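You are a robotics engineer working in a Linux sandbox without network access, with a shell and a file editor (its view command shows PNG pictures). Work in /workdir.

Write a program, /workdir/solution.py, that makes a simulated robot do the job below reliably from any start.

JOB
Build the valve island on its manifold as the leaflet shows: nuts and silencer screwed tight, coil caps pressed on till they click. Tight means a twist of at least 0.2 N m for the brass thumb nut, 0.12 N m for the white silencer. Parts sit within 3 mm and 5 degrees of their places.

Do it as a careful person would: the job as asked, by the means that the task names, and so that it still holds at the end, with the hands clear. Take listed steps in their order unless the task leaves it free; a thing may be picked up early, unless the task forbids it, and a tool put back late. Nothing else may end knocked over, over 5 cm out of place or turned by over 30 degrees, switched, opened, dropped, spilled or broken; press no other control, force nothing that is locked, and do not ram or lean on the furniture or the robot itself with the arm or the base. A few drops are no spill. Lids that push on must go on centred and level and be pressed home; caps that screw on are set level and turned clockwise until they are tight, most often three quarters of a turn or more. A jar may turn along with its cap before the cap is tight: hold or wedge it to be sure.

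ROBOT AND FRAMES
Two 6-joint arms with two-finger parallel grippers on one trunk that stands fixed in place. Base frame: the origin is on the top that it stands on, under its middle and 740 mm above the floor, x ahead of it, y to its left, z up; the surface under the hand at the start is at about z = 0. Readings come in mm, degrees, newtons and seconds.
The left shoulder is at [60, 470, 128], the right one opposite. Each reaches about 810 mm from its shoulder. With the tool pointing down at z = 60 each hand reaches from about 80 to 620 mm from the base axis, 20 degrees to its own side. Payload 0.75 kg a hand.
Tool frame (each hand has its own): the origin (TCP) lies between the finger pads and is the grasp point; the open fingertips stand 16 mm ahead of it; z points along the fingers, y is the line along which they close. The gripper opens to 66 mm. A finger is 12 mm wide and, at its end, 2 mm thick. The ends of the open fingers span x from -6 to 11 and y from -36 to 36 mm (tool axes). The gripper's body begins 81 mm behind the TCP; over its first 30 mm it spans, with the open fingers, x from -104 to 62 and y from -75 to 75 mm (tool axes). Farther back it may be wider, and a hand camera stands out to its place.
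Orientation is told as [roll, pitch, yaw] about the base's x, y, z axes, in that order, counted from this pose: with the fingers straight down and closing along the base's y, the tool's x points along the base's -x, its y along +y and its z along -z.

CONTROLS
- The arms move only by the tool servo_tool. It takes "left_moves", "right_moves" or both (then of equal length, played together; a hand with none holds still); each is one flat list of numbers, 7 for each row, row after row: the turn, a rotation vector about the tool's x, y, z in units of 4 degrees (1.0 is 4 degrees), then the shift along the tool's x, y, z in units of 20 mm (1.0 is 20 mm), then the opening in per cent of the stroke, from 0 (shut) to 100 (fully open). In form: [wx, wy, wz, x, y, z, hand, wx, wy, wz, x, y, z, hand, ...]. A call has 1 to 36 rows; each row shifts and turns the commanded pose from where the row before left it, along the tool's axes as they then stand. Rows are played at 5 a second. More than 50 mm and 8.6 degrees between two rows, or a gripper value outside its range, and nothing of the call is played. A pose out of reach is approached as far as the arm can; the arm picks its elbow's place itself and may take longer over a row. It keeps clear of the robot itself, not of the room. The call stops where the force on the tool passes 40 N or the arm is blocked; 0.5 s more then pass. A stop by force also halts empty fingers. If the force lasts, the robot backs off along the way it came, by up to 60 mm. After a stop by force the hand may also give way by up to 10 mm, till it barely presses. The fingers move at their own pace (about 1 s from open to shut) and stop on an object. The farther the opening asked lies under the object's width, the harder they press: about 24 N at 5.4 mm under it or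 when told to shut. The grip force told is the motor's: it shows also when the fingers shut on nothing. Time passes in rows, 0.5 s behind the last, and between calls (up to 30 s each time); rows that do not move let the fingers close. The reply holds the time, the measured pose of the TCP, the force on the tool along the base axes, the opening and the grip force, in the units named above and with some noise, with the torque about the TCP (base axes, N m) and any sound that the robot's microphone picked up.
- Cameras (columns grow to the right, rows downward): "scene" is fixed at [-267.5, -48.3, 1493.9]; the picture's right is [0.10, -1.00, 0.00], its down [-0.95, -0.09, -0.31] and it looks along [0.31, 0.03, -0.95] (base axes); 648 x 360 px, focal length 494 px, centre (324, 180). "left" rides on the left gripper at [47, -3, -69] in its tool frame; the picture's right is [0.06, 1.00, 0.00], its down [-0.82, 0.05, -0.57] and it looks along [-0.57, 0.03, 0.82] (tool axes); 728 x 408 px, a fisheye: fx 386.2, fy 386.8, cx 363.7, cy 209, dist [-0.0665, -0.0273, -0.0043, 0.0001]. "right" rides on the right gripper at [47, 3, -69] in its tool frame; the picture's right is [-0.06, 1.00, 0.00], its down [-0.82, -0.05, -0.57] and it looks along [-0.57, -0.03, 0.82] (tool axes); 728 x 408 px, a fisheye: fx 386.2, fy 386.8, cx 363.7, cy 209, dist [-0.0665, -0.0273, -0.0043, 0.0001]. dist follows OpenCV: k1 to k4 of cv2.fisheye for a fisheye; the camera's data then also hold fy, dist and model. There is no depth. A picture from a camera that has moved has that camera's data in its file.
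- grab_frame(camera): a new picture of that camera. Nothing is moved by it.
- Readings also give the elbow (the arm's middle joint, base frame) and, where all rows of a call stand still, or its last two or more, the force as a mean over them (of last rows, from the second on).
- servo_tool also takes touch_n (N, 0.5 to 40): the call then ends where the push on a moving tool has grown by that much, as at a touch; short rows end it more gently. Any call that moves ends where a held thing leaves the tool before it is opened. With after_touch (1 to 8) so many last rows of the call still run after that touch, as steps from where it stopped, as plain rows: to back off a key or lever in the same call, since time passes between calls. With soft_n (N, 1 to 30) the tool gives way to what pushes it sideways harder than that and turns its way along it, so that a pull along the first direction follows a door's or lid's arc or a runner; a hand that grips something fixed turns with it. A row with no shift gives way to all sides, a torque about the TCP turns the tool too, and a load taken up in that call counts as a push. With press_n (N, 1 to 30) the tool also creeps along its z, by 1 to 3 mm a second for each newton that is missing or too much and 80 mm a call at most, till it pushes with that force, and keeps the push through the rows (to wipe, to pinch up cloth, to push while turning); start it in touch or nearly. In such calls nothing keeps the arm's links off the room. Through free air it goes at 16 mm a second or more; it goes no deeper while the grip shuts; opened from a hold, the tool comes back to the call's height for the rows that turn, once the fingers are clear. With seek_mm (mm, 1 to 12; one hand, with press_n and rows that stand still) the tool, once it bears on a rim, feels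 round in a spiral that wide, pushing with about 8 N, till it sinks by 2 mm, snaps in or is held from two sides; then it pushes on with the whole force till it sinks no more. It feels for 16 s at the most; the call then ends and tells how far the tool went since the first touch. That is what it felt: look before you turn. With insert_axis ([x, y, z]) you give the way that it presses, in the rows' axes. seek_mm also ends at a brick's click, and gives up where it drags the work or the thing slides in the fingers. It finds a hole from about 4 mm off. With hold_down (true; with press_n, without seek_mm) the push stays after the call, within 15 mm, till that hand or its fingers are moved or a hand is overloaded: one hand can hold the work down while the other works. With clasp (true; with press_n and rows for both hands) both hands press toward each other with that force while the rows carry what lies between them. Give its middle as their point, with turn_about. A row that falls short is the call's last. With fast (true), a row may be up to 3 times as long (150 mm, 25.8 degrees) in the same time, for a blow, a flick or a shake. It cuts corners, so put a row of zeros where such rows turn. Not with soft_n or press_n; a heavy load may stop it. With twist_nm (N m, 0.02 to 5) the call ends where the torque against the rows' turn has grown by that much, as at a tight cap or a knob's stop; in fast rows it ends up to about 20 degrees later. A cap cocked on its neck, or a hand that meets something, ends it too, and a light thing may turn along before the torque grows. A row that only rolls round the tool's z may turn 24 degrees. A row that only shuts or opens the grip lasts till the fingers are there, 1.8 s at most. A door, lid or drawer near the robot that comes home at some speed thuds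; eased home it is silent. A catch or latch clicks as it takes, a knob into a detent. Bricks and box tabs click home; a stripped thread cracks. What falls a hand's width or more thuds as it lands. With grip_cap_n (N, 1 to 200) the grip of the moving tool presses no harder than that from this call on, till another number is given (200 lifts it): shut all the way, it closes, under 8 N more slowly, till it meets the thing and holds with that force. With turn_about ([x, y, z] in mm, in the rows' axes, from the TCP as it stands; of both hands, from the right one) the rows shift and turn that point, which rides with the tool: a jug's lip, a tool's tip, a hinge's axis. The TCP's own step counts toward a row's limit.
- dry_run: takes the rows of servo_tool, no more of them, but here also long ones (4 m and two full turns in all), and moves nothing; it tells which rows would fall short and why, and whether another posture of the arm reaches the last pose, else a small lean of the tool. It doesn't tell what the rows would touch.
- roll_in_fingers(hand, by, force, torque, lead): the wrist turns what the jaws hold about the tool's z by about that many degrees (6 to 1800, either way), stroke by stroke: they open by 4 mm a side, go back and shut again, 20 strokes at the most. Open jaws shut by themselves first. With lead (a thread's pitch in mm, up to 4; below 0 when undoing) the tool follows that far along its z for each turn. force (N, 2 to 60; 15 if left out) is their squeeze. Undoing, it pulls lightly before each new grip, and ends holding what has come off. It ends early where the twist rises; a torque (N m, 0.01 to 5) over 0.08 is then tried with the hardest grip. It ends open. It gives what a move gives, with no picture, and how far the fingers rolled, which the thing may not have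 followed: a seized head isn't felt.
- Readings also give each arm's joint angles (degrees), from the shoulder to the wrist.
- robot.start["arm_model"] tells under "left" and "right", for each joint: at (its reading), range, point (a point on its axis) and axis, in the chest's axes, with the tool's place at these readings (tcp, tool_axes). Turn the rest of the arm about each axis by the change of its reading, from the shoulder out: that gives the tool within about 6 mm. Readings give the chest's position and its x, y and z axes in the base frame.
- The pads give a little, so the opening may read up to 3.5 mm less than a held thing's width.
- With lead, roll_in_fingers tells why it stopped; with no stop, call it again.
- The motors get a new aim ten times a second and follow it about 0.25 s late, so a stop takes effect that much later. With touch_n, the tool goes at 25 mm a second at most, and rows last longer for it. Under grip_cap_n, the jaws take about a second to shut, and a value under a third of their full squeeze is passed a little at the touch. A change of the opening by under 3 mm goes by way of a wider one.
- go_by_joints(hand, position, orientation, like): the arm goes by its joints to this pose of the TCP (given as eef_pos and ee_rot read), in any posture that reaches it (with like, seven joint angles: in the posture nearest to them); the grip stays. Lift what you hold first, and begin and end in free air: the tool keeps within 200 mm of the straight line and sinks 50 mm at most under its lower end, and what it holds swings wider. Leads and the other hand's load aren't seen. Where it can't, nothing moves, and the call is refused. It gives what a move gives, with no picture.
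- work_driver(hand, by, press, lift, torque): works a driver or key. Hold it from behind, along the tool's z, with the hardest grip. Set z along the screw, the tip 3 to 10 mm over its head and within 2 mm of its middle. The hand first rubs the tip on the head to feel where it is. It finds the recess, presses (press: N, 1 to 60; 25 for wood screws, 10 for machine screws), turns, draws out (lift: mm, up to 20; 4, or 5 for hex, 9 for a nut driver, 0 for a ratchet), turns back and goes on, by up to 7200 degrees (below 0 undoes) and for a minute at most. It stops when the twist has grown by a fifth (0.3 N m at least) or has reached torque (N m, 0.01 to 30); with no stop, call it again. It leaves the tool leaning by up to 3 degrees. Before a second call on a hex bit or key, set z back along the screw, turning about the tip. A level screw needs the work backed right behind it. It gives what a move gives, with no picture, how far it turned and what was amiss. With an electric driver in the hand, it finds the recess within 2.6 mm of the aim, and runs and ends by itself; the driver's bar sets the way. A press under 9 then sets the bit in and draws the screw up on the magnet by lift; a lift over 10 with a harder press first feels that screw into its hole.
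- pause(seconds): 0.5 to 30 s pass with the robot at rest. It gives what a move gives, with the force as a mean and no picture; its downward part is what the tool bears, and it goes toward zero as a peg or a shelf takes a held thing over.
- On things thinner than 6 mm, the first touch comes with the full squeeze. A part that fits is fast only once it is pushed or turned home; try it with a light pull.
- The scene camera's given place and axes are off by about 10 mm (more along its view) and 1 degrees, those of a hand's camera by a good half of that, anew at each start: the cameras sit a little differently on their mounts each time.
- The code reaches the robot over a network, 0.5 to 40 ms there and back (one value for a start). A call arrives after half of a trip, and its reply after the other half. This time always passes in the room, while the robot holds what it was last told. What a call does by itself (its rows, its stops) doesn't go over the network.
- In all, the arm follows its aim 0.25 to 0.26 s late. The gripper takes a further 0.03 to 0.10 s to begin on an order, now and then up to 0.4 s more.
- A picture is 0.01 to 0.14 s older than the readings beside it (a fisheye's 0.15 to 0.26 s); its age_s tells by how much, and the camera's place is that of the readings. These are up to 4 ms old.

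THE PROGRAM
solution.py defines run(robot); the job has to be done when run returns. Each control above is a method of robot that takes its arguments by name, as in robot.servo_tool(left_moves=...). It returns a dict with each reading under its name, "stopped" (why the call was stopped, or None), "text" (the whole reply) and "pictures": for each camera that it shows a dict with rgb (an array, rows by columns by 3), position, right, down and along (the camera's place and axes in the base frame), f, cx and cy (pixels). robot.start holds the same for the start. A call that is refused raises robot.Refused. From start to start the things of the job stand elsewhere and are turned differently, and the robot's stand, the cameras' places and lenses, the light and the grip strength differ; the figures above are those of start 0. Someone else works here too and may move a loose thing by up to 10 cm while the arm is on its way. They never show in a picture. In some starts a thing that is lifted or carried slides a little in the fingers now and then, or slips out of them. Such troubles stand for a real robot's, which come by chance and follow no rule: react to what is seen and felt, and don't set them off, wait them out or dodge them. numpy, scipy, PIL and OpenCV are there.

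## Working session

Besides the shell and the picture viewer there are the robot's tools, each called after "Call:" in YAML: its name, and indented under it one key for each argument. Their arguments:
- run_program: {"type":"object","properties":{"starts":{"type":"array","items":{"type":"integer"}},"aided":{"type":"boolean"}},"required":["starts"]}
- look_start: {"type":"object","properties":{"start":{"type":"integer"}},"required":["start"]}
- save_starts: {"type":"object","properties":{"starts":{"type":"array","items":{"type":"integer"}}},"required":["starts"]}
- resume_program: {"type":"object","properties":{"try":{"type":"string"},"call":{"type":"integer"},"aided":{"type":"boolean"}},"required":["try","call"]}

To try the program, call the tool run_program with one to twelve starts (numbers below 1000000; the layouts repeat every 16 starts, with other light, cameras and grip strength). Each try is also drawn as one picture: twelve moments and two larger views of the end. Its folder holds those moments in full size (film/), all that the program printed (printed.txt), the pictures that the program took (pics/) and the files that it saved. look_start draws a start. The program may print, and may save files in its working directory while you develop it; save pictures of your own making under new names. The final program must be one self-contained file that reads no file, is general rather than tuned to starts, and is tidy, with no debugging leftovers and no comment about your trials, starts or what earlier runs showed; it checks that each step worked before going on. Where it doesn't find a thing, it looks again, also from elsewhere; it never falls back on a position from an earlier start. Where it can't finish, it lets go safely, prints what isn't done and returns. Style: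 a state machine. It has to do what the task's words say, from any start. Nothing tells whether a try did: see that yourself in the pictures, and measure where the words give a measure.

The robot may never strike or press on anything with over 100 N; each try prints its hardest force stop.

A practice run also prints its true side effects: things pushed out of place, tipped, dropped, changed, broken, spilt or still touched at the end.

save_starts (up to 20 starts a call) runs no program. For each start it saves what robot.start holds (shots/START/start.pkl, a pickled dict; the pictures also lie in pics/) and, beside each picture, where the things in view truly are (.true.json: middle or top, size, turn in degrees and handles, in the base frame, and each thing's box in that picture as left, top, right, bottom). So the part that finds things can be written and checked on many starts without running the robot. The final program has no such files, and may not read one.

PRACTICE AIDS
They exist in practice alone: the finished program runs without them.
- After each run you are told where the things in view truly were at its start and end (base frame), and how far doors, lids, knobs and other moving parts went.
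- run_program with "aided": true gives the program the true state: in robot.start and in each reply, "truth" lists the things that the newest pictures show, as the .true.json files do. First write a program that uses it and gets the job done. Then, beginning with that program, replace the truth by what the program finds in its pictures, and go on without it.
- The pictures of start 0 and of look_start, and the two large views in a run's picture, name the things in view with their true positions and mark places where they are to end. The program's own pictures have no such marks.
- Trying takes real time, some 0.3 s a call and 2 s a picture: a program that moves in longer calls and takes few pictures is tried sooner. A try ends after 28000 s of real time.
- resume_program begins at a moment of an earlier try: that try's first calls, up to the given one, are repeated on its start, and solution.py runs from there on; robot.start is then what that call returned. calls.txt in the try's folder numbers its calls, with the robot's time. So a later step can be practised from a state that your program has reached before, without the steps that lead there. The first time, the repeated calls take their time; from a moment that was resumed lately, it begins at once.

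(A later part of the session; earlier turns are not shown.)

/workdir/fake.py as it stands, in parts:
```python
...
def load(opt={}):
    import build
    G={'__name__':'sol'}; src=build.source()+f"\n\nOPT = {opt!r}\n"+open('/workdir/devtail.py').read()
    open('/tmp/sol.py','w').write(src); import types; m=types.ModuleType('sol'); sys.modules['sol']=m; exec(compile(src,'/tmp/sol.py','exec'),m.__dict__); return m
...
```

```bash
cd /workdir && cat st.py build.py devtail.py ed.py tr.sh show.py x_mix.py; ls runs | tail -20
```

```text
"""st.py RUNPREFIX : one line per mounted part"""
import sys,glob,re
for d in sorted(glob.glob(f'/workdir/runs/{sys.argv[1]}*')):
    print(d.split('/')[-1]); line=''; state=None; best={}
    def flush():
        global line,best
        for k,v in best.items(): line+=f' {v[1]}'
        best={}
    for l in open(d+'/trace.txt'):
        l=re.sub(r' +',' ',l)
        m=re.match(r'== (\w+) @(\d+) real (\d+) cpu \d+ ?([a-z ]*)',l)
        if m:
            flush(); state=m[1]
            if state=='choose':
                if line.strip(): print(line[:int(sys.argv[2]) if len(sys.argv)>2 else 230])
                line=f' @{m[2]} {m[4].split()[-1] if m[4].split() else ""}:'
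            else: line+=' '+{'approach':'A','pick':'P','mount':'M','check':'C','put_down':'D'}.get(state,state.upper())
        elif l.startswith('!!'): flush(); line+=' !!'+l.split('(',1)[-1][1:40]
        elif 'grab_' in l: flush()
        elif l.startswith(' fit') and state in('approach','mount','check','put_down'):
            m=re.match(r' fit ([a-z ]+) s([\d.]+) n(\d+) at \[([^]]*)\] tilt ([\d.]+) d \[([^]]*)\]',l); s=float(m[2]); k=m[1]
            if k=='group': continue
            dd=[float(x) for x in m[6].split()]
            txt=f"{s:.2f}"+(f"(t{m[5]})" if float(m[5])>2.5 and state!='approach' else '')
            if k not in best or best[k][0]<s: best[k]=s,txt
        elif 'seek_mm' in l: line+=' seek'
    flush(); print(line[:230])
"""python3 build.py final | python3 build.py [key=value ...]  (keys: stop, run+call [resume], at, pre, extra)"""
import glob,re,sys
def source():
    out=''
    for f in sorted(glob.glob('/workdir/src/?_*.py')):
        s=open(f).read(); out+=re.sub(r'^from [a-z]_\w+ import \*\n','',s)
    return out
if __name__=='__main__':
    out=source()
    if sys.argv[1:]!=['final']:
        o=dict(a.split('=',1) for a in sys.argv[1:])
        if 'call' in o: o['call']=int(o['call']); o['state']=f"/workdir/runs/{o['run']}/st/{o['call']:04d}.pkl"; open(o['state'])
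        out+=f"\n\nOPT = {o!r}\n"+open('/workdir/devtail.py').read()
        if 'extra' in o: out+='\n'+open(o['extra']).read()
    open('/workdir/solution.py','w').write(out); compile(out,'s','exec'); print(out.count('\n'),'lines')


# ================= DEV =================
import pickle as _pk, os as _os, json as _js, time as _tm, sys as _sys, traceback as _tb
np.set_printoptions(precision=2, suppress=True, linewidth=200)
class Rec:
    def __init__(s, robot, n=0):
        s.r, s.n, s.start, s.Refused = robot, n, robot.start, robot.Refused
        s.f = open('log.pks', 'wb'); s.t = open('trace.txt', 'w', buffering=1); s.t0 = _tm.time(); s.dump('start', {}, robot.start)
    def dump(s, name, kw, r):
        r = dict(r); r['pictures'] = {k: {a: b for a, b in v.items() if a != 'rgb'} for k, v in (r.get('pictures') or {}).items()}
        _pk.dump((s.n, name, kw, r, ARMS()), s.f); s.f.flush()
    def __getattr__(s, name):
        if name.startswith('__'): raise AttributeError(name)
        def call(**kw):
            t = _tm.time()
            try: r = getattr(s.r, name)(**kw)
            except s.Refused as e:
                s.n += 1; s.dump(name, kw, {'refused': str(e)}); LOG('REFUSED', name, e); raise
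            s.n += 1; s.dump(name, kw, r)
            h = kw.get('hand') or kw.get('camera') or ('left' if 'left_moves' in kw else 'right')
            o = {k: (len(v) // 7 if k.endswith('moves') else v) for k, v in kw.items() if k not in ('hand', 'camera', 'position', 'orientation', 'like', 'insert_axis')}
            a = ARM.get(h); x = ''
            if h + '_eef_pos' in r and a:
                T = a.calibration.tool(joints_for(h, tool_reading(r, h))); x = f"{T[:3, 3].round(1)} e{(T - a.meant)[:3, 3].round(1)} w{r[h + '_width']} g{r[h + '_grasp_force']} F{r[h + '_force']} T{-tool_reading(r, h)[:3, 2] @ r[h + '_ft_torque']:.2f} t{r['t']}"
            extra = [l for l in r['text'].split('\n') if l and not l.startswith(('t:', 'left_', 'right_', 'chest', 'truth', 'left joints', 'right joints'))] if name != 'grab_frame' else ''
            s.t.write(f"  #{s.n} {name[:5]} {h[0]} {' '.join(f'{k[-7:]}={v}' for k, v in o.items())} {x} {extra or ''} [{_tm.time() - t:.1f}]\n")
            return r
        return call
ARM, REC = {}, []
def ARMS(): return {h: dict(aim=a.aim.copy(), goal=a.goal.copy(), ways=a.ways.copy(), sag=a.sag.copy(), opening=a.opening) for h, a in ARM.items() if hasattr(a, 'aim_known')}
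def LOG(*a):
    if REC: REC[0].t.write(' '.join(map(str, a)) + '\n')
def dv(T):
    v = to_vector(T); v[:3] /= DEG; return v
def xyh(T): return np.r_[T[:3, 3], heading(T) / DEG]
_init = Arm.__init__
def _ai(s, robot, side): _init(s, robot, side); ARM[side] = s
Arm.__init__ = _ai
class _P(_pk.Pickler):
    def persistent_id(s, o):
        if isinstance(o, Rec): return 'robot'
        if isinstance(o, (Shape, Kind)):
            for k, v in globals().items():
                if v is o: return k
                if isinstance(v, Kind) and v.shape is o: return k + '.shape'
        if isinstance(o, np.ndarray) and o.shape[:2] == (408, 728): return 'None'
        if isinstance(o, type) and globals().get(o.__name__) is o and o.__module__ == __name__: return o.__name__
class _U(_pk.Unpickler):
    def persistent_load(s, k): return REC[0] if k == 'robot' else eval(k)
def draw(p, things=(), s=1.5, others=(), gamma=.75, text=None):
    im = cv2.resize((255 * (p.rgb / 255.) ** gamma).astype(np.uint8), None, fx=s, fy=s, interpolation=cv2.INTER_CUBIC)
    for sh, T, oth in things:
        _, uv, n, t = p.edges(sh, T, oth)
        if not len(uv): continue
        d, w = p.nearest_edges(uv, n, t, 2)
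        for u, g in zip(uv, (abs(d) < 1) & (w > 0)): cv2.circle(im, tuple(np.round(((u + .5) * s - .5) * 16).astype(int).tolist()), 10, (0, 255, 0) if g else (255, 0, 0), -1, cv2.LINE_AA, 4)
    if text: cv2.putText(im, text, (5, 18), 0, .55, (255, 255, 0), 1, cv2.LINE_AA)
    return im
def nameof(sh): return next((k.name for k in KINDS if k.shape is sh), 'manifold' if sh is MANIFOLD else 'group' if isinstance(sh, Group) else 'shape')
_fit = fit; FITS = {}; QUIET = [0]
def fit(views, pose, doubt, others=(), *a, **k):
    f = _fit(views, pose, doubt, others, *a, **k); p, sh = views[0]
    if not QUIET[0] and REC:
        LOG(f"    fit {nameof(sh)} s{f.support:.2f} n{f.points} at {xyh(f.pose)} tilt {tilt(f.pose) / DEG:.1f} d {dv(inverse(pose) @ f.pose)}")
        if FITS.get('p') is not p: FITS.update(p=p, l={}, n=REC[0].n)
        key = nameof(sh), round(f.pose[0, 3] / 15), round(f.pose[1, 3] / 15)
        if key not in FITS['l'] or FITS['l'][key][0] < f.support: FITS['l'][key] = f.support, (sh, f.pose, others)
        FITS['dirty'] = True
    return f
def flush():
    if FITS.get('dirty'):
        _os.makedirs('dbg', exist_ok=True); FITS['dirty'] = False
        cv2.imwrite(f"dbg/{FITS['n']:04d}.jpg", draw(FITS['p'], [v[1] for v in FITS['l'].values()], text=f"#{FITS['n']} " + ' '.join(f'{k[0]} {v[0]:.2f}' for k, v in FITS['l'].items()))[..., ::-1])
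_look = Arm.look
def _lk(s): flush(); return _look(s)
Arm.look = _lk
_fp = find_parts
def find_parts(*a, **k):
    QUIET[0] += 1; t = _tm.process_time()
    try: r = _fp(*a, **k)
    finally: QUIET[0] -= 1
    LOG('  found', a[1].name, *[xyh(p.pose).round() for p in r], f'{_tm.process_time() - t:.1f}s'); return r
_settle = Arm.land
def _st(s, goal, *a, **k):
    r = _settle(s, goal, *a, **k); LOG('    landed', goal[:3, 3], dv(inverse(goal) @ s.pose), 'sag', s.sag / DEG); return r
Arm.land = _st
def wrap(job_class):
    def make(name, f):
        def state(job):
            flush(); _os.makedirs('st', exist_ok=True); r = REC[0]
            with open(f'st/{r.n:04d}.pkl', 'wb') as h: _P(h).dump((job, name))
            k = job.steps[0] if job.steps else None
            LOG(f"== {name} @{r.n} real {_tm.time() - r.t0:.0f} cpu {_tm.process_time():.0f}", k[0].name + str(k[1][:2, 3]) if k else '', 'part', xyh(job.part.pose) if job.part else '')
            if OPT.get('stop') and eval(OPT['stop']): raise SystemExit
            try: return f(job)
            except Exception as e: LOG('!! ', name, repr(e)); raise
        state.__name__ = name; return state
    for name in STATES:
        if hasattr(job_class, name): setattr(job_class, name, make(name, getattr(job_class, name)))
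STATES = 'calibrate survey choose approach pick put_down mount screw tighten press check search recover finish'.split()
wrap(Job)
_run = run
def run(robot):
    rec = Rec(robot, OPT.get('call', 0)); REC[:] = [rec]
    try:
        if OPT.get('state'):
            job, name = _U(open(OPT['state'], 'rb')).load()
            for a in job.arms:
                ARM[a.side] = a
            if OPT.get('pre'): exec(OPT['pre'], globals(), dict(job=job))
            job.run(getattr(job, OPT.get('at', name)))
        else:
            job = Job(rec); K = int(_os.getcwd().split('start')[-1])
            if OPT.get('only'): job.steps = [job.steps[i] for i in eval(OPT['only']).get(K, range(20))]
            job.run(job.calibrate)
    except SystemExit: pass
    except Exception: LOG(_tb.format_exc()); print(_tb.format_exc()[-600:])
    flush(); print('real', round(_tm.time() - rec.t0), 'cpu', round(_tm.process_time()), 'calls', rec.n)
def edit(p,*pairs):
    p='/workdir/src/'+p if not p.startswith('/') else p
    s=open(p).read()
    for a,b in pairs:
        if isinstance(a,tuple):
            assert s.count(a[0])==1,(a,s.count(a[0])); i=s.index(a[0]); j=s.index(a[1],i); s=s[:i]+b+s[j:]
        else:
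            assert s.count(a)==1,(a,s.count(a)); s=s.replace(a,b)
    open(p,'w').write(s)
#!/bin/bash
# tr.sh RUN [from to] : compact trace
f=$(ls -d /workdir/runs/$1*| head -1)/trace.txt
awk -v a=${2:-0} -v b=${3:-99999} '/^  #/{n=substr($1,2)+0} /^==/{n=substr($3,2)+0} n>=a&&n<=b' $f | grep -v grab_ | sed -E 's/ +/ /g; s/\[ /[/g; s/ \]/]/g; s/t_moves=//; s/ t[0-9.]+ / /; s/ \[[0-9.]+\]$//; s/servo //; s/real [0-9]+ cpu [0-9]+ //' | cut -c1-${W:-200}
import sys,glob,cv2,numpy as np
run=glob.glob(f'/workdir/runs/{sys.argv[1]}*')[0]; ims=[]
sc=float(sys.argv[2]); 
for n in sys.argv[3:]:
    f=glob.glob(f'{run}/dbg/{int(n):04d}.jpg') if n[0]!='p' else glob.glob(f'{run}/pics/{int(n[1:]):03d}_*.png')
    im=cv2.imread(f[0]); im=cv2.resize(im,(int(728*sc),int(408*sc)),interpolation=cv2.INTER_AREA); ims.append(im)
k=max(1,int(1500//(728*sc)))
while len(ims)%k: ims.append(ims[0]*0)
cv2.imwrite('/workdir/v/a.png',np.vstack([np.hstack(ims[i:i+k]) for i in range(0,len(ims),k)]))
_run1=run
def run(robot):
    import re
    out=[]; rng=np.random.default_rng(1); side='right'; T0=tool_reading(robot.start,side); q0=joints_for(side,T0)
    for k in range(330):
        mast=k%3>0; c=np.array([0,0] if mast else [60,-470]); az=(rng.uniform(-100,20) if mast else rng.uniform(-40,130))*DEG
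        z=rng.choice([25,45,70,100,140,190]); yaw=rng.uniform(-180,180)*DEG; pitch=rng.choice([0,0,15,30])*rng.choice([-1,1])*DEG
        P=[tool_pose((c[0]+r*np.cos(az),c[1]+r*np.sin(az),z),yaw,pitch) for r in np.arange(260,20,-10)]
        q=joints_for(side,P[0])
        if not ((q>JOINT_RANGE[0])&(q<JOINT_RANGE[1])).all(): continue
        W=[forward(side,q0+(q-q0)*s) for s in np.arange(1,7)/7]+P; rows=[]; A=T0
        for B in W: rows+=[*(to_vector(inverse(A)@B)/spread(4,20)),100]; A=B
        try: r=robot.dry_run(**{side+'_moves':[float(v) for v in rows]})
        except robot.Refused as e: continue
        m=re.search(r'row (\d+): ([^;]*); short by ([\d.]+) mm and ([\d.]+)',r['text'])
        if m and int(m[1])>7 and 'body' in m[2]:
            T=W[int(m[1])-1].copy(); T[:2,3]+=float(m[3])*np.array([np.cos(az),np.sin(az)]); out.append((mast,az,z,yaw,pitch,T))
    _pk.dump(out,open('dry.pkl','wb')); print(len(out))
_run2=run
def run(robot): (_run2 if _os.getcwd().endswith('start1') else _run1)(robot)
016_start2
017_start1
017_start2
017_start5
017_start6
018_start1
018_start2
019_start6
020_start16
020_start18
020_start19
020_start21
020_start22
020_start23
021_start1
021_start20
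021_start25
021_start38
021_start4
021_start9
```

```bash
cd /workdir && sed -i 's/^    print(d.split/    if not __import__("os").path.exists(d+"\/trace.txt"): continue\n    print(d.split/' st.py && python3 st.py 021 330; W=220 ./tr.sh 021_start4 60 140 | grep -v "^ fit" | head -90
```

```text
021_start20
 CALIBRATE SURVEY
 @141 bar: A 0.63 P M 0.48 0.49(t4.9) 0.50 0.53(t2.9) 0.66 C 0.67
 @184 part: FINISH
021_start25
 CALIBRATE SURVEY
 @138 bar: A 0.85 P !!stopped in row 6 (right hand): the held RECOVER SEARCH
 @165 bar: A !!there is no view of the clamp bar')
 RECOVER SEARCH SURVEY
 @252 bar: A 0.39 SEARCH
 @268 bar: !!no clamp bar can be taken')
 RECOVER SEARCH
 @279 bar: A !!there is no view of the clamp bar')
 RECOVER SEARCH
 @294 bar: A !!stopped in row 31 (left hand): the forc RECOVER SEARCH
 @312 bar: !!no clamp bar can be taken')
 RECOVER SEARCH
 @317 bar: !!no clamp bar can be taken')
 RECOVER SEARCH
 @328 bar: !!no clamp bar can be taken')
 FINISH
021_start38
 CALIBRATE SURVEY
 @100 valve: A 0.94 P M 0.82 C 0.90
 @122 valve: A 0.89 P M 0.79 C 0.82
 @141 valve: A 0.85 P M 0.78 C 0.84
 @161 valve: A 0.92 P M 0.83 C 0.90
 @183 coil: A 0.86 P D 0.76
 @201 coil: A 0.82 P D 0.76
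 @223 coil: A 0.82 P D 0.78
 @245 coil: A 0.83 P D 0.77
 @267 coil: A 0.83 P D 0.75
 @289 coil: A 0.85 P D 0.80
 @311 coil: A 0.83 P D 0.78
 @333 coil: A 0.85 P D 0.75
 @355 coil: A 0.80 P D 0.79
 @377 coil: A 0.83 P D 0.75
 @399 coil: A 0.81 P D 0.77
 @421 coil: A 0.82 P D 0.78
 @443 coil: A 0.83 P D 0.75
 @465 coil: A 0.81 P D 0.76
 @487 coil: A 0.83 P D 0.78 FINISH
021_start4
 CALIBRATE SURVEY
 @138 bar: A 0.90 P !!stopped in row 4 (right hand): the forc RECOVER SEARCH
 @165 bar: A 0.73 P !!the fingers missed the clamp bar')
 RECOVER SEARCH SURVEY
 @220 bar: A 0.72
 @227 bar: A 0.86
 @236 bar: A 0.79
 @243 bar: A 0.79 P !!the fingers missed the clamp bar')
 RECOVER SEARCH SURVEY
 @310 bar: A 0.77 P !!the fingers missed the clamp bar')
 RECOVER SEARCH SURVEY
 @373 bar: A 0.89
 @382 bar: A 0.93
 @389 bar: A 0.78 P !!the fingers missed the clamp bar')
 RECOVER SEARCH FINISH
021_start9
 CALIBRATE SURVEY
 @100 bar: A 0.87 P !!stopped in row 6 (right hand): the held RECOVER SEARCH SURVEY
 @195 bar: A 0.33 SEARCH SURVEY
 @289 bar: A 0.32 SEARCH SURVEY
 @375 bar: A 0.17 SEARCH SURVEY
 @461 bar: SURVEY
 @537 bar: A 0.20 SEARCH FINISH
 #61 r 2 [29. -124.1 135.4] e[0.2 -0.5 -1.3] w66.2 g0.0 F[-5.0, -5.8, -3.0] T-0.01
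 #62 r 20 [-107.6 -404.7 271.1] e[-1.3 1.4 1.4] w66.2 g0.1 F[0.5, 0.2, -4.5] T-0.01
== survey @62 clamp bar[-22. 0.] part 
 #63 l 2 [-102.2 415.3 275.2] e[-4.8 -0.6 7.4] w66.3 g0.0 F[0.1, 0.3, -0.9] T0.03
 #64 l 15 [-144.7 146.2 333.1] e[2.1 0.5 -4.7] w66.3 g0.1 F[-2.2, 4.4, -3.9] T-0.04
 #66 l 2 [-144.6 146. 333.2] e[2.2 0.3 -4.5] w66.3 g0.1 F[-2.0, 3.2, -4.2] T0.02
 #67 l 12 [-63.1 426.8 298.7] e[4.3 0.8 0.9] w66.3 g0.0 F[-3.3, -1.6, -3.7] T0.01
 #69 l 2 [-63.1 426.9 298.9] e[4.4 0.9 1.1] w66.3 g0.0 F[-4.3, -2.0, -2.8] T0.02
 #70 l 11 [-29.4 386.7 298.] e[-2.1 0.7 0.2] w66.3 g0.0 F[-4.9, 0.7, -4.0] T0.03
 #72 l 2 [-29.3 386.7 298.1] e[-2. 0.7 0.3] w66.3 g0.0 F[-4.8, 0.5, -3.8] T-0.00
 #73 l 15 [-66.2 307.5 298.6] e[1. 1.6 0.8] w66.3 g0.0 F[-3.1, 3.6, -4.2] T-0.01
 #75 l 2 [-66.1 307.5 298.8] e[1.1 1.6 1.] w66.3 g0.1 F[-3.6, 3.2, -3.3] T0.01
 #76 l 11 [-68.7 304.9 302.6] e[-1.5 -1.1 4.8] w66.3 g0.1 F[3.6, -4.6, 3.6] T-0.00
 #78 l 2 [-68.8 305. 302.5] e[-1.6 -1. 4.7] w66.3 g0.2 F[3.6, -3.2, 3.1] T-0.01
 #79 l 15 [-126.2 115.8 283.9] e[0.5 0. -3.9] w66.3 g0.1 F[-4.6, 7.5, -4.6] T0.01
 #81 l 2 [-126.2 115.6 284.] e[0.5 -0.2 -3.8] w66.3 g0.0 F[-3.7, 5.9, -4.1] T0.03
 #82 l 13 [-100. 417. 270.9] e[-2.6 1.2 3.2] w66.3 g0.0 F[5.2, -0.7, 2.7] T0.02
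 #83 r 2 [-107.5 -404.6 274.8] e[-1.2 1.5 5.1] w66.2 g0.0 F[1.2, 0.0, -0.2] T-0.01
 #84 r 15 [-153.2 -138.2 335.5] e[1.6 -2.4 -4.2] w66.2 g0.0 F[-2.1, -4.3, -3.6] T0.01
 #86 r 2 [-153.1 -138.1 335.7] e[1.7 -2.3 -4.] w66.2 g0.0 F[-2.4, -2.6, -3.4] T0.03
 #87 r 12 [-76.5 -415.7 299.8] e[-0.2 0.5 0.] w66.2 g0.2 F[-4.1, 1.8, -3.3] T-0.00
 #89 r 2 [-76.4 -415.7 300.] e[-0.1 0.5 0.2] w66.2 g0.0 F[-4.1, 1.8, -3.0] T0.01
 #90 r 11 [-33.9 -376.5 301.7] e[2.2 -0.1 1.9] w66.2 g0.0 F[-5.4, -1.1, -4.2] T0.00
 #92 r 2 [-33.8 -376.5 301.9] e[2.3 -0.1 2.1] w66.2 g0.0 F[-4.9, -0.2, -3.6] T0.01
 #93 r 15 [-74.3 -296.8 300.2] e[1.4 -0.6 0.5] w66.2 g0.0 F[-3.4, -3.1, -4.0] T0.02
 #95 r 2 [-74.2 -296.8 300.4] e[1.5 -0.6 0.7] w66.2 g0.0 F[-3.6, -3.1, -3.3] T0.03
 #96 r 11 [-77.5 -297.6 303.7] e[-1.8 -1.3 3.9] w66.2 g0.1 F[3.4, 2.6, 3.2] T-0.02
 #98 r 2 [-77.6 -297.7 303.6] e[-1.9 -1.4 3.8] w66.2 g0.0 F[3.3, 3.9, 3.1] T-0.01
 #99 r 15 [-133.1 -105.6 286.] e[1.5 0.3 -3.7] w66.2 g0.1 F[-4.1, -7.7, -4.6] T-0.03
 found seal plate [60. 227. 13. 0.] [60. 327. 16. -3.] [59. 390. 14. -2.] [59. 283. 16. -0.] 1.9s
 found blue valve [-105. 433. 2. -37.] [82. 51. -0. -5.] 2.2s
 found coil cap [56. -206. -0. 0.] [-57. -462. -1. -0.] [26. -450. -0. -0.] [-41. -335. 0. -0.] 1.5s
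 found brass nut [137. -334. -2. 0.] [-108. -258. -0. -0.] 1.4s
 found clamp bar [-92. -22. 4. 84.] 5.8s
 found coil [-222. -310. -1. 56.] [101. -149. -0. -75.] [-172. -123. -1. -22.] [0. -244. -0. 75.] 6.3s
 found silencer [102. -60. -0. -0.] 1.6s
 found silver valve [-204. 163. -0. 114.] 5.4s
 #101 r 2 [-132.4 -104.5 286.2] e[2.2 1.4 -3.5] w66.2 g0.1 F[-0.6, -2.2, -1.2] T-0.04
 #102 r 17 [-131.5 -157.3 328.2] e[-1.6 -1.3 3.5] w66.2 g0.1 F[0.6, 0.4, -3.7] T0.02
 #104 r 2 [-131.7 -157.3 329.2] e[-1.8 -1.3 4.4] w66.2 g0.1 F[-0.3, 0.4, -4.0] T0.02
 #105 r 12 [-51.2 -438.7 281.4] e[0.3 -2.3 -3.3] w66.2 g0.0 F[-4.7, 1.4, -4.0] T0.03
 #107 r 2 [-51. -438.7 281.5] e[0.5 -2.3 -3.2] w66.2 g0.1 F[-4.1, 1.7, -2.1] T0.00
 #108 r 11 [-10. -395.2 283.7] e[1.2 1.4 -1.] w66.2 g0.1 F[-5.9, -1.6, -3.7] T-0.02
 #110 r 2 [-9.9 -395.2 283.8] e[1.3 1.4 -0.9] w66.2 g0.1 F[-5.7, -0.7, -3.2] T0.01
 #111 r 15 [-49.7 -316.4 285.6] e[1.1 0. 0.9] w66.2 g0.1 F[0.2, -0.6, 2.3] T-0.01
 #113 r 2 [-49.7 -316.5 285.4] e[1.1 -0.1 0.6] w66.2 g0.0 F[-0.3, 0.2, 1.3] T0.03
 #114 r 11 [-52.3 -316.3 288.6] e[-1.6 0.1 3.9] w66.2 g0.0 F[4.2, 2.9, 3.9] T0.00
 #116 r 2 [-52.4 -316.4 288.5] e[-1.7 -0. 3.8] w66.2 g0.0 F[3.1, 2.7, 3.7] T0.06
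 #117 r 15 [-110.7 -124.4 271.3] e[-1. 1.7 -3.4] w66.2 g0.2 F[-3.4, -6.5, -4.4] T-0.01
 #119 r 2 [-110.6 -124.2 271.5] e[-0.9 1.9 -3.2] w66.2 g0.0 F[-2.8, -6.5, -3.7] T0.05
 #120 r 12 [-108.7 -406.4 271.4] e[-2.4 -0.3 1.7] w66.2 g0.0 F[3.1, 1.6, 2.3] T0.03
 #121 l 2 [-102.5 418.4 270.8] e[-5. 2.6 3.1] w66.3 g0.0 F[0.9, -0.6, -0.6] T0.01
 #122 l 13 [-121.2 163.5 319.5] e[0.6 -2.3 -3.3] w66.3 g0.1 F[-2.8, 3.4, -3.6] T-0.04
 #124 l 2 [-121.2 163.4 319.7] e[0.6 -2.4 -3.1] w66.3 g0.0 F[-2.6, 3.4, -2.3] T-0.02
 #125 l 12 [-43.7 446.6 284.1] e[-1.2 0.6 1.3] w66.3 g0.1 F[-4.3, -2.1, -4.3] T-0.01
 #127 l 2 [-43.6 446.7 284.2] e[-1.1 0.7 1.4] w66.3 g0.1 F[-4.1, -1.7, -3.4] T-0.01
 #128 l 11 [-1.2 406.6 279.6] e[1.2 0.5 -3.2] w66.3 g0.2 F[-5.7, 1.7, -4.7] T-0.01
 #130 l 2 [-1. 406.6 279.7] e[1.4 0.5 -3.1] w66.3 g0.1 F[-6.0, 0.3, -2.6] T-0.03
 #131 l 15 [-42.5 324.7 282.7] e[-0.2 -1.3 -0.1] w66.3 g0.1 F[-1.0, 1.1, 0.3] T-0.01
 #133 l 2 [-42.5 324.7 282.6] e[-0.2 -1.3 -0.2] w66.3 g0.1 F[-0.3, 0.7, 0.2] T-0.01
 #134 l 11 [-43.3 325. 286.7] e[-1. -1. 3.9] w66.3 g0.0 F[4.1, -3.8, 4.5] T0.01
 #136 l 2 [-43.4 325.1 286.6] e[-1.1 -0.9 3.8] w66.3 g0.0 F[3.7, -4.1, 3.0] T0.03
 #137 l 15 [-100.2 134.7 268.5] e[1.6 -1.1 -4.3] w66.3 g0.0 F[-3.8, 6.7, -5.1] T0.07
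 found silver valve [143. 384. 2. -65.] 5.7s
== choose @138 clamp bar[-22. 0.] part 
 #139 dry_r r 12 ['every row is in reach']
== approach @139 clamp bar[-22. 0.] part [-91.57 -22.22 3.89 83.57]
 #140 l 2 [-99.8 133.4 269.3] e[2. -2.4 -3.5] w66.3 g0.0 F[-2.4, 3.3, -2.4] T0.02
```

```bash
cd /workdir && ls runs/021_start4 runs/021_start4/pics | head -80; ls runs/021_start9/pics | head -60; du -sh runs; df -h . | tail -1
```

```text
runs/021_start4:
calls.txt
dbg
film
film.png
log.pks
pics
printed.txt
solution.py
st
trace.txt

runs/021_start4/pics:
000_left.json
000_left.png
000_right.json
000_right.png
000_scene.json
000_scene.png
017_left.json
017_left.png
019_left.json
019_left.png
023_left.json
023_left.png
027_left.json
027_left.png
031_left.json
031_left.png
034_left.json
034_left.png
038_left.json
038_left.png
042_left.json
042_left.png
050_right.json
050_right.png
053_right.json
053_right.png
056_right.json
056_right.png
060_right.json
060_right.png
064_right.json
064_right.png
067_right.json
067_right.png
071_right.json
071_right.png
075_right.json
075_right.png
082_left.json
082_left.png
086_left.json
086_left.png
089_left.json
089_left.png
093_left.json
093_left.png
096_left.json
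096_left.png
100_left.json
100_left.png
106_right.json
106_right.png
109_right.json
109_right.png
113_right.json
113_right.png
116_right.json
116_right.png
120_right.json
120_right.png
123_right.json
123_right.png
127_right.json
127_right.png
130_right.json
130_right.png
134_right.json
000_left.json
000_left.png
000_right.json
000_right.png
000_scene.json
000_scene.png
017_left.json
017_left.png
019_left.json
019_left.png
023_left.json
023_left.png
027_left.json
027_left.png
031_left.json
031_left.png
034_left.json
034_left.png
038_left.json
038_left.png
042_left.json
042_left.png
050_right.json
050_right.png
053_right.json
053_right.png
056_right.json
056_right.png
060_right.json
060_right.png
064_right.json
064_right.png
067_right.json
067_right.png
071_right.json
071_right.png
075_right.json
075_right.png
082_left.json
082_left.png
086_left.json
086_left.png
089_left.json
089_left.png
093_left.json
093_left.png
096_left.json
096_left.png
100_left.json
100_left.png
106_right.json
106_right.png
109_right.json
109_right.png
113_right.json
113_right.png
116_right.json
116_right.png
120_right.json
120_right.png
5.1G	runs
/dev/vda        252G  9.9G   72G  13% /
```

```bash
cd /workdir && W=240 ./tr.sh 021_start4 139 185 | head -90; ls runs/021_start4/dbg | tr '\n' ' '
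```

```text
 #139 dry_r r 12 ['every row is in reach']
== approach @139 clamp bar[-22. 0.] part [-91.57 -22.22 3.89 83.57]
 #140 l 2 [-99.8 133.4 269.3] e[2. -2.4 -3.5] w66.3 g0.0 F[-2.4, 3.3, -2.4] T0.02
 #141 l 12 [-98.9 415.9 271.2] e[-1.4 -0. 3.5] w66.3 g0.1 F[4.2, -0.8, 3.3] T-0.00
 #142 r 2 [-110.9 -407.6 271.2] e[-4.6 -1.5 1.5] w66.2 g0.0 F[0.2, 0.8, -0.5] T-0.03
 #143 r 17 [-61.1 -44.2 77.9] e[-1.7 -2.6 -8.1] w66.2 g0.1 F[-4.7, -7.5, 0.4] T0.01
 #145 r 2 [-59.5 -41.3 94.] e[-0.1 0.3 -2.] w66.2 g0.1 F[0.5, 0.1, -3.7] T-0.01
 #146 r 11 [-37.5 -118.3 134.6] e[2.3 2.6 1.4] w66.2 g0.1 F[6.1, 5.9, -0.6] T-0.00
 fit clamp bar s0.90 n222 at [-91.75 -23.34 2.75 83.45] tilt 30.5 d [1.15 -0.11 -0.07 -1.13 -0.51 -1.01]
 fit clamp bar s0.90 n222 at [-91.57 -23.4 3.46 83.35] tilt 30.4 d [1.04 1.99 -0.98 -1.38 -1.18 -4.35]
 fit clamp bar s0.52 n220 at [-88.78 -21.74 4.89 83.32] tilt 1.2 d [-0.31 -0.53 -0.24 0.79 -0.82 1.53]
 fit clamp bar s0.51 n220 at [-88.69 -23.79 6.85 83.11] tilt 3.9 d [1.49 0.12 -0.1 -1.27 0.05 -0.47]
 fit clamp bar s0.56 n220 at [-91.71 -21.68 7.6 83.13] tilt 54.7 d [-2.69 -0.96 0.64 0.52 1.35 2.3]
 fit clamp bar s0.56 n221 at [-91.57 -22.29 8.59 82.95] tilt 55.4 d [-2.03 0.28 -0.89 -0.04 -0.61 -0.2]
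== pick @147 clamp bar[-22. 0.] part [-91.75 -23.34 2.75 83.45]
 #148 r 2 [-37.9 -118.6 134.8] e[1.9 2.3 1.6] w66.2 g0.1 F[6.0, 4.8, -0.7] T0.02
 #149 r 7 [-87.7 -106. 47.2] e[-0.8 1.6 2.2] w21.1 g0.1 F[-1.3, -0.3, 6.9] T0.01
 #150 r 8 [-90.9 -104. 39.7] e[-4. 3.6 7.8] w19.8 g0.2 F[-6.7, -7.0, 20.9] T-0.04
 #151 r 9 [-90.9 -104.4 39.5] e[-4. 3.1 7.6] w19.7 g0.0 F[-11.0, -8.8, 25.2] T-0.01
 #152 r 9 [-91. -104.4 39.8] e[-4.1 3.2 7.8] w19.2 g0.0 F[-11.6, -10.5, 25.4] T-0.06
 landed [-86.87 -107.52 31.96] [0.34 0.23 -0.59 3.74 -7.83 -3.64] sag [0.47 0.25 0.06 -0.02 0.49 -0.01]
 #153 r 5 [-91.7 -103.4 40.2] e[1.5 3.4 19.] w21.1 g0.0 F[-3.1, -3.4, 2.0] T0.06 ['stops so far: 1, the hardest at 47 N', 'stopped in row 4 (right hand): the force on the tool passed its limit at 47 N (the readings are from after the stop);
 #154 go_by r [-89.8 -103.2 39.8] e[1.8 0.2 -0.4] w18.8 g0.0 F[-0.2, 0.5, 3.6] T0.00 ['stops so far: 1, the hardest at 47 N']
!! pick Trouble('stopped in row 4 (right hand): the force on the tool passed its limit at 47 N (the readings are from after the stop); the commanded pose is now the measured one')
== recover @154 clamp bar[-22. 0.] part [-91.75 -23.34 2.75 83.45]
 #155 r 3 [-92.5 -102.3 40.7] e[-0.8 1.1 0.5] w24.4 g0.1 F[-3.8, -2.5, 10.1] T-0.03 ['stops so far: 1, the hardest at 47 N']
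 #156 r 8 [-89.6 -106.3 72.5] e[2.1 -2.9 -7.7] w26.7 g0.0 F[-1.1, 1.2, -4.0] T-0.02 ['stops so far: 1, the hardest at 47 N']
== search @156 clamp bar[-22. 0.] part [-91.75 -23.34 2.75 83.45]
 #157 r 4 [-89.3 -106.9 102.6] e[2.3 -3.5 -7.6] w26.7 g0.1 F[0.6, 0.3, -3.5] T0.03 ['stops so far: 1, the hardest at 47 N']
 #158 r 15 [-219.1 21.8 95.1] e[2.8 -1.7 -10.8] w65.5 g0.0 F[-1.3, -6.9, -0.9] T0.01 ['stops so far: 1, the hardest at 47 N']
 #160 r 2 [-219. 21.9 95.1] e[2.9 -1.6 -10.8] w65.5 g0.1 F[-1.3, -6.1, 0.5] T-0.02 ['stops so far: 1, the hardest at 47 N']
 #161 r 24 [-1.4 -131.6 100.9] e[1. -2.7 -5.] w65.5 g0.1 F[-4.6, -4.0, -0.9] T0.01 ['stops so far: 1, the hardest at 47 N']
 #163 r 2 [-1.3 -131.5 101.] e[1.1 -2.6 -4.9] w65.5 g0.0 F[-3.0, -4.4, -0.9] T-0.01 ['stops so far: 1, the hardest at 47 N']
 #164 r 13 [-169.1 -136.7 109.8] e[1.6 0.3 3.9] w65.5 g0.1 F[1.2, 3.0, -1.2] T-0.04 ['stops so far: 1, the hardest at 47 N']
 fit clamp bar s0.84 n507 at [-91.57 -22.47 3.86 83.57] tilt 33.1 d [2.61 0.15 -0.97 0.91 1.55 0.35]
 fit clamp bar s0.84 n507 at [-91.57 -22.49 3.86 83.57] tilt 33.1 d [2.62 0.17 0.03 0.86 1.57 0.36]
 fit clamp bar s0.35 n513 at [-88.88 -21.8 1.19 84.63] tilt 0.7 d [-1.96 0.18 0.31 1.81 0.36 -1.04]
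 fit clamp bar s0.34 n512 at [-89.59 -22.28 1.64 84.21] tilt 3.4 d [0.87 -0.5 0.79 1.29 1.06 -0.61]
 fit clamp bar s0.36 n507 at [-91.53 -23.17 5.09 84.56] tilt 58.1 d [-0.37 0.13 0.27 0.23 0.66 0.79]
 fit clamp bar s0.37 n494 at [-92.11 -23.1 5.54 83.56] tilt 58.3 d [-0.2 0.17 -0.06 0.2 1.35 0.53]
== choose @165 clamp bar[-22. 0.] part [-91.57 -22.47 3.86 83.57]
 #166 dry_r r 12 ['every row is in reach']
== approach @166 clamp bar[-22. 0.] part [-91.57 -22.47 3.86 83.57]
 #167 r 2 [-169.4 -137.1 110.1] e[1.3 -0.1 4.2] w65.5 g0.0 F[0.9, 1.7, -1.0] T0.02 ['stops so far: 1, the hardest at 47 N']
 #168 r 7 [-200.7 -181.2 85.5] e[1.1 0.8 -0.3] w65.5 g0.1 F[0.8, 1.3, 2.2] T0.04 ['stops so far: 1, the hardest at 47 N']
 #170 r 2 [-202.3 -183.8 96.8] e[-0.5 -1.8 0.8] w65.5 g0.1 F[0.4, -0.2, -3.6] T0.01 ['stops so far: 1, the hardest at 47 N']
 #171 r 14 [-103.5 -55.4 55.9] e[1. 0.3 -2.8] w65.5 g0.1 F[-0.1, 0.6, 2.6] T0.04 ['stops so far: 1, the hardest at 47 N']
 fit clamp bar s0.71 n349 at [-94.45 -25.21 7.11 83.45] tilt 34.6 d [1.45 -0.09 -0.09 2.95 -0.36 -0.65]
 fit clamp bar s0.73 n354 at [-93.53 -22.96 6.18 83.55] tilt 33.4 d [0.26 -0.13 1.06 -0.76 2.84 0.91]
 fit clamp bar s0.25 n346 at [-92.91 -28.13 6.95 83.76] tilt 4.8 d [-0.28 -0.19 0.21 0.22 0. -0.27]
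 fit clamp bar s0.30 n358 at [-89.6 -22.74 2.7 83.21] tilt 5.4 d [0.22 -0.2 0.49 -0.01 -0.21 -0.5]
 fit clamp bar s0.44 n252 at [-95.99 -28.02 7.99 83.33] tilt 63.4 d [2.24 -0.14 -0.23 -0.01 -1.15 -0.58]
 fit clamp bar s0.51 n264 at [-90.26 -23.32 2.21 81.85] tilt 64.3 d [3.23 -0.23 -1.47 -0.67 -4. 0.9]
== pick @172 clamp bar[-22. 0.] part [-93.53 -22.96 6.18 83.55]
 #173 r 2 [-105.1 -56.7 62.9] e[-0.5 -1. 0.7] w65.5 g0.0 F[-0.7, -0.1, -4.4] T-0.02 ['stops so far: 1, the hardest at 47 N']
 #174 r 4 [-82.3 -32.3 48.1] e[-0.1 -1.3 -1.3] w35.8 g0.0 F[-0.5, -0.3, 2.4] T0.04 ['stops so far: 1, the hardest at 47 N']
 #175 r 8 [-82.1 -31.8 36.8] e[0.1 -0.8 0.4] w35.8 g0.1 F[1.0, 1.1, 2.2] T0.03 ['stops so far: 1, the hardest at 47 N']
 landed [-82.23 -31.01 36.43] [0. -0.14 0.05 0.16 -0.45 -0.8] sag [-0.09 0.92 0.44 -0.1 0.08 0.11]
 #176 r 5 [-86. -31.4 26.1] e[3. -1.2 0.1] w35.9 g0.5 F[2.1, 0.1, 2.3] T-0.03 ['stops so far: 1, the hardest at 47 N']
 #177 r 4 p_cap_n=200 [-85.6 -31. 27.7] e[0.4 0.4 1.6] w0.0 g26.4 F[0.6, 1.7, 0.4] T0.06 ['stops so far: 1, the hardest at 47 N']
!! pick Trouble('the fingers missed the clamp bar')
== recover @177 clamp bar[-22. 0.] part [-93.53 -22.96 6.18 83.55]
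 #178 r 3 [-86. -30.6 28.] e[0. 0.9 1.9] w8.0 g0.0 F[0.1, 1.4, -0.2] T-0.01 ['stops so far: 1, the hardest at 47 N']
 #179 r 8 [-88.6 -31.3 65.6] e[-2.5 0.1 -0.5] w8.0 g0.2 F[-0.3, 0.1, -4.4] T-0.06 ['stops so far: 1, the hardest at 47 N']
== search @179 clamp bar[-22. 0.] part [-91.98 -22.18 0. 50.23]
 #180 r 4 [-88.4 -31.2 111.2] e[-2.4 0.2 0.5] w8.0 g0.0 F[0.6, 0.4, -4.4] T-0.00 ['stops so far: 1, the hardest at 47 N']
 #181 r 11 [-224.1 24.6 100.7] e[-1.8 0.1 -2.4] w66.0 g0.1 F[-1.4, -8.4, -1.4] T-0.00 ['stops so far: 1, the hardest at 47 N']
 #183 r 2 [-224.1 24.8 100.8] e[-1.8 0.3 -2.3] w66.0 g0.1 F[-1.9, -8.2, -0.6] T0.02 ['stops so far: 1, the hardest at 47 N']
 #184 r 24 [-3.2 -128.3 101.9] e[-0.7 -0.7 -1.2] w66.0 g0.1 F[-4.0, -3.7, -0.2] T-0.00 ['stops so far: 1, the hardest at 47 N']
0016.jpg 0019.jpg 0022.jpg 0025.jpg 0028.jpg 0031.jpg 0034.jpg 0042.jpg 0045.jpg 0048.jpg 0051.jpg 0054.jpg 0057.jpg 0060.jpg 0147.jpg 0165.jpg 0172.jpg 0188.jpg 0227.jpg 0236.jpg 0243.jpg 0252.jpg 0272.jpg 0319.jpg 0335.jpg 0382.jpg 0389.jpg 0396.jpg 0412.jpg 
```

```bash
cd /workdir && python3 show.py 021_start4 1.0 147 165 172 188 && python3 - <<'E'
import pickle
d=pickle.load(open('/workdir/v/truth16.pkl','rb'))
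print(type(d), list(d)[:20] if hasattr(d,'keys') else len(d))
x=d[4]; print(type(x)); print(x if len(str(x))<2500 else str(x)[:2500])
E
```

```text
<class 'dict'> [0, 1, 2, 3, 4, 5, 6, 7, 8, 9, 10, 11, 12, 13, 14, 15]
<class 'list'>
[{'name': 'green seal plate', 'centre': [429.0, 385.0, 16.0], 'size': [26.0, 70.0, 3.0], 'yaw': -92.0, 'tilt': 0, 'foot_top_z': [14.0, 17.0], 'box': [589, 134, 616, 163]}, {'name': 'blue valve', 'centre': [265.0, 428.0, 32.0], 'size': [26.0, 70.0, 63.0], 'yaw': -127.0, 'tilt': 0, 'foot_top_z': [0.0, 63.0], 'box': [598, -27, 685, 79]}, {'name': 'black coil', 'centre': [469.0, -150.0, 15.0], 'size': [26.0, 39.0, 30.0], 'yaw': -165.0, 'tilt': 0, 'foot_top_z': [0.0, 30.0]}, {'name': 'green seal plate', 'centre': [431.0, 321.0, 16.0], 'size': [26.0, 70.0, 3.0], 'yaw': -92.0, 'tilt': 0, 'foot_top_z': [14.0, 17.0], 'box': [541, 129, 568, 144]}, {'name': 'silver valve', 'centre': [514.0, 379.0, 32.0], 'size': [26.0, 70.0, 63.0], 'yaw': -154.0, 'tilt': 0, 'foot_top_z': [0.0, 63.0], 'box': [577, 227, 592, 242]}, {'name': 'black coil', 'centre': [193.0, -127.0, 15.0], 'size': [26.0, 39.0, 30.0], 'yaw': -112.0, 'tilt': 0, 'foot_top_z': [0.0, 30.0], 'box': [52, -75, 125, 5]}, {'name': 'green seal plate', 'centre': [430.0, 277.0, 16.0], 'size': [26.0, 70.0, 3.0], 'yaw': -90.0, 'tilt': 0, 'foot_top_z': [14.0, 17.0], 'box': [484, 124, 529, 196]}, {'name': 'silver valve', 'centre': [166.0, 157.0, 32.0], 'size': [26.0, 70.0, 63.0], 'yaw': 24.0, 'tilt': 0, 'foot_top_z': [0.0, 63.0], 'box': [327, -157, 440, -105]}, {'name': 'black coil', 'centre': [145.0, -320.0, 15.0], 'size': [26.0, 39.0, 30.0], 'yaw': -35.0, 'tilt': 0, 'foot_top_z': [0.0, 30.0]}, {'name': 'green seal plate', 'centre': [430.0, 221.0, 16.0], 'size': [26.0, 70.0, 3.0], 'yaw': -90.0, 'tilt': 0,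 'foot_top_z': [14.0, 17.0], 'box': [427, 120, 469, 196]}, {'name': 'blue valve', 'centre': [451.0, 45.0, 32.0], 'size': [26.0, 70.0, 63.0], 'yaw': -96.0, 'tilt': 0, 'foot_top_z': [0.0, 63.0], 'box': [229, 151, 266, 233]}, {'name': 'black coil', 'centre': [369.0, -255.0, 15.0], 'size': [26.0, 39.0, 30.0], 'yaw': -14.0, 'tilt': 0, 'foot_top_z': [0.0, 30.0], 'box': [18, 109, 48, 151]}, {'name': 'clamp bar', 'centre': [280.0, -28.0, 8.0], 'size': [268.0, 16.0, 8.0], 'yaw': -96.0, 'tilt': 33, 'foot_top_z': [0.0, 15.0], 'box': [47, -51, 315, 74]}, {'name': 'yellow coil cap', 'centre': [329.0, -340.0, 7.0], 'size': [19.0, 19.0, 14.0], 'yaw': 5.0, 'tilt': 0, 'foot_top_z': [0.0, 14.0], 'box': [2, 100, 14, 122]}, {'name': 'yellow coil cap', 'centre': [396.0, -455.0, 7.0], 'size': [19.0, 19.0, 14.0], 'yaw': -92.0, 'tilt': 0, 'foot_top_z': [0.0, 14.0], 'box': [-11, 152, -3, 169]}, {'name': 'yellow coil cap', 'centre': [426.0, -211.
```

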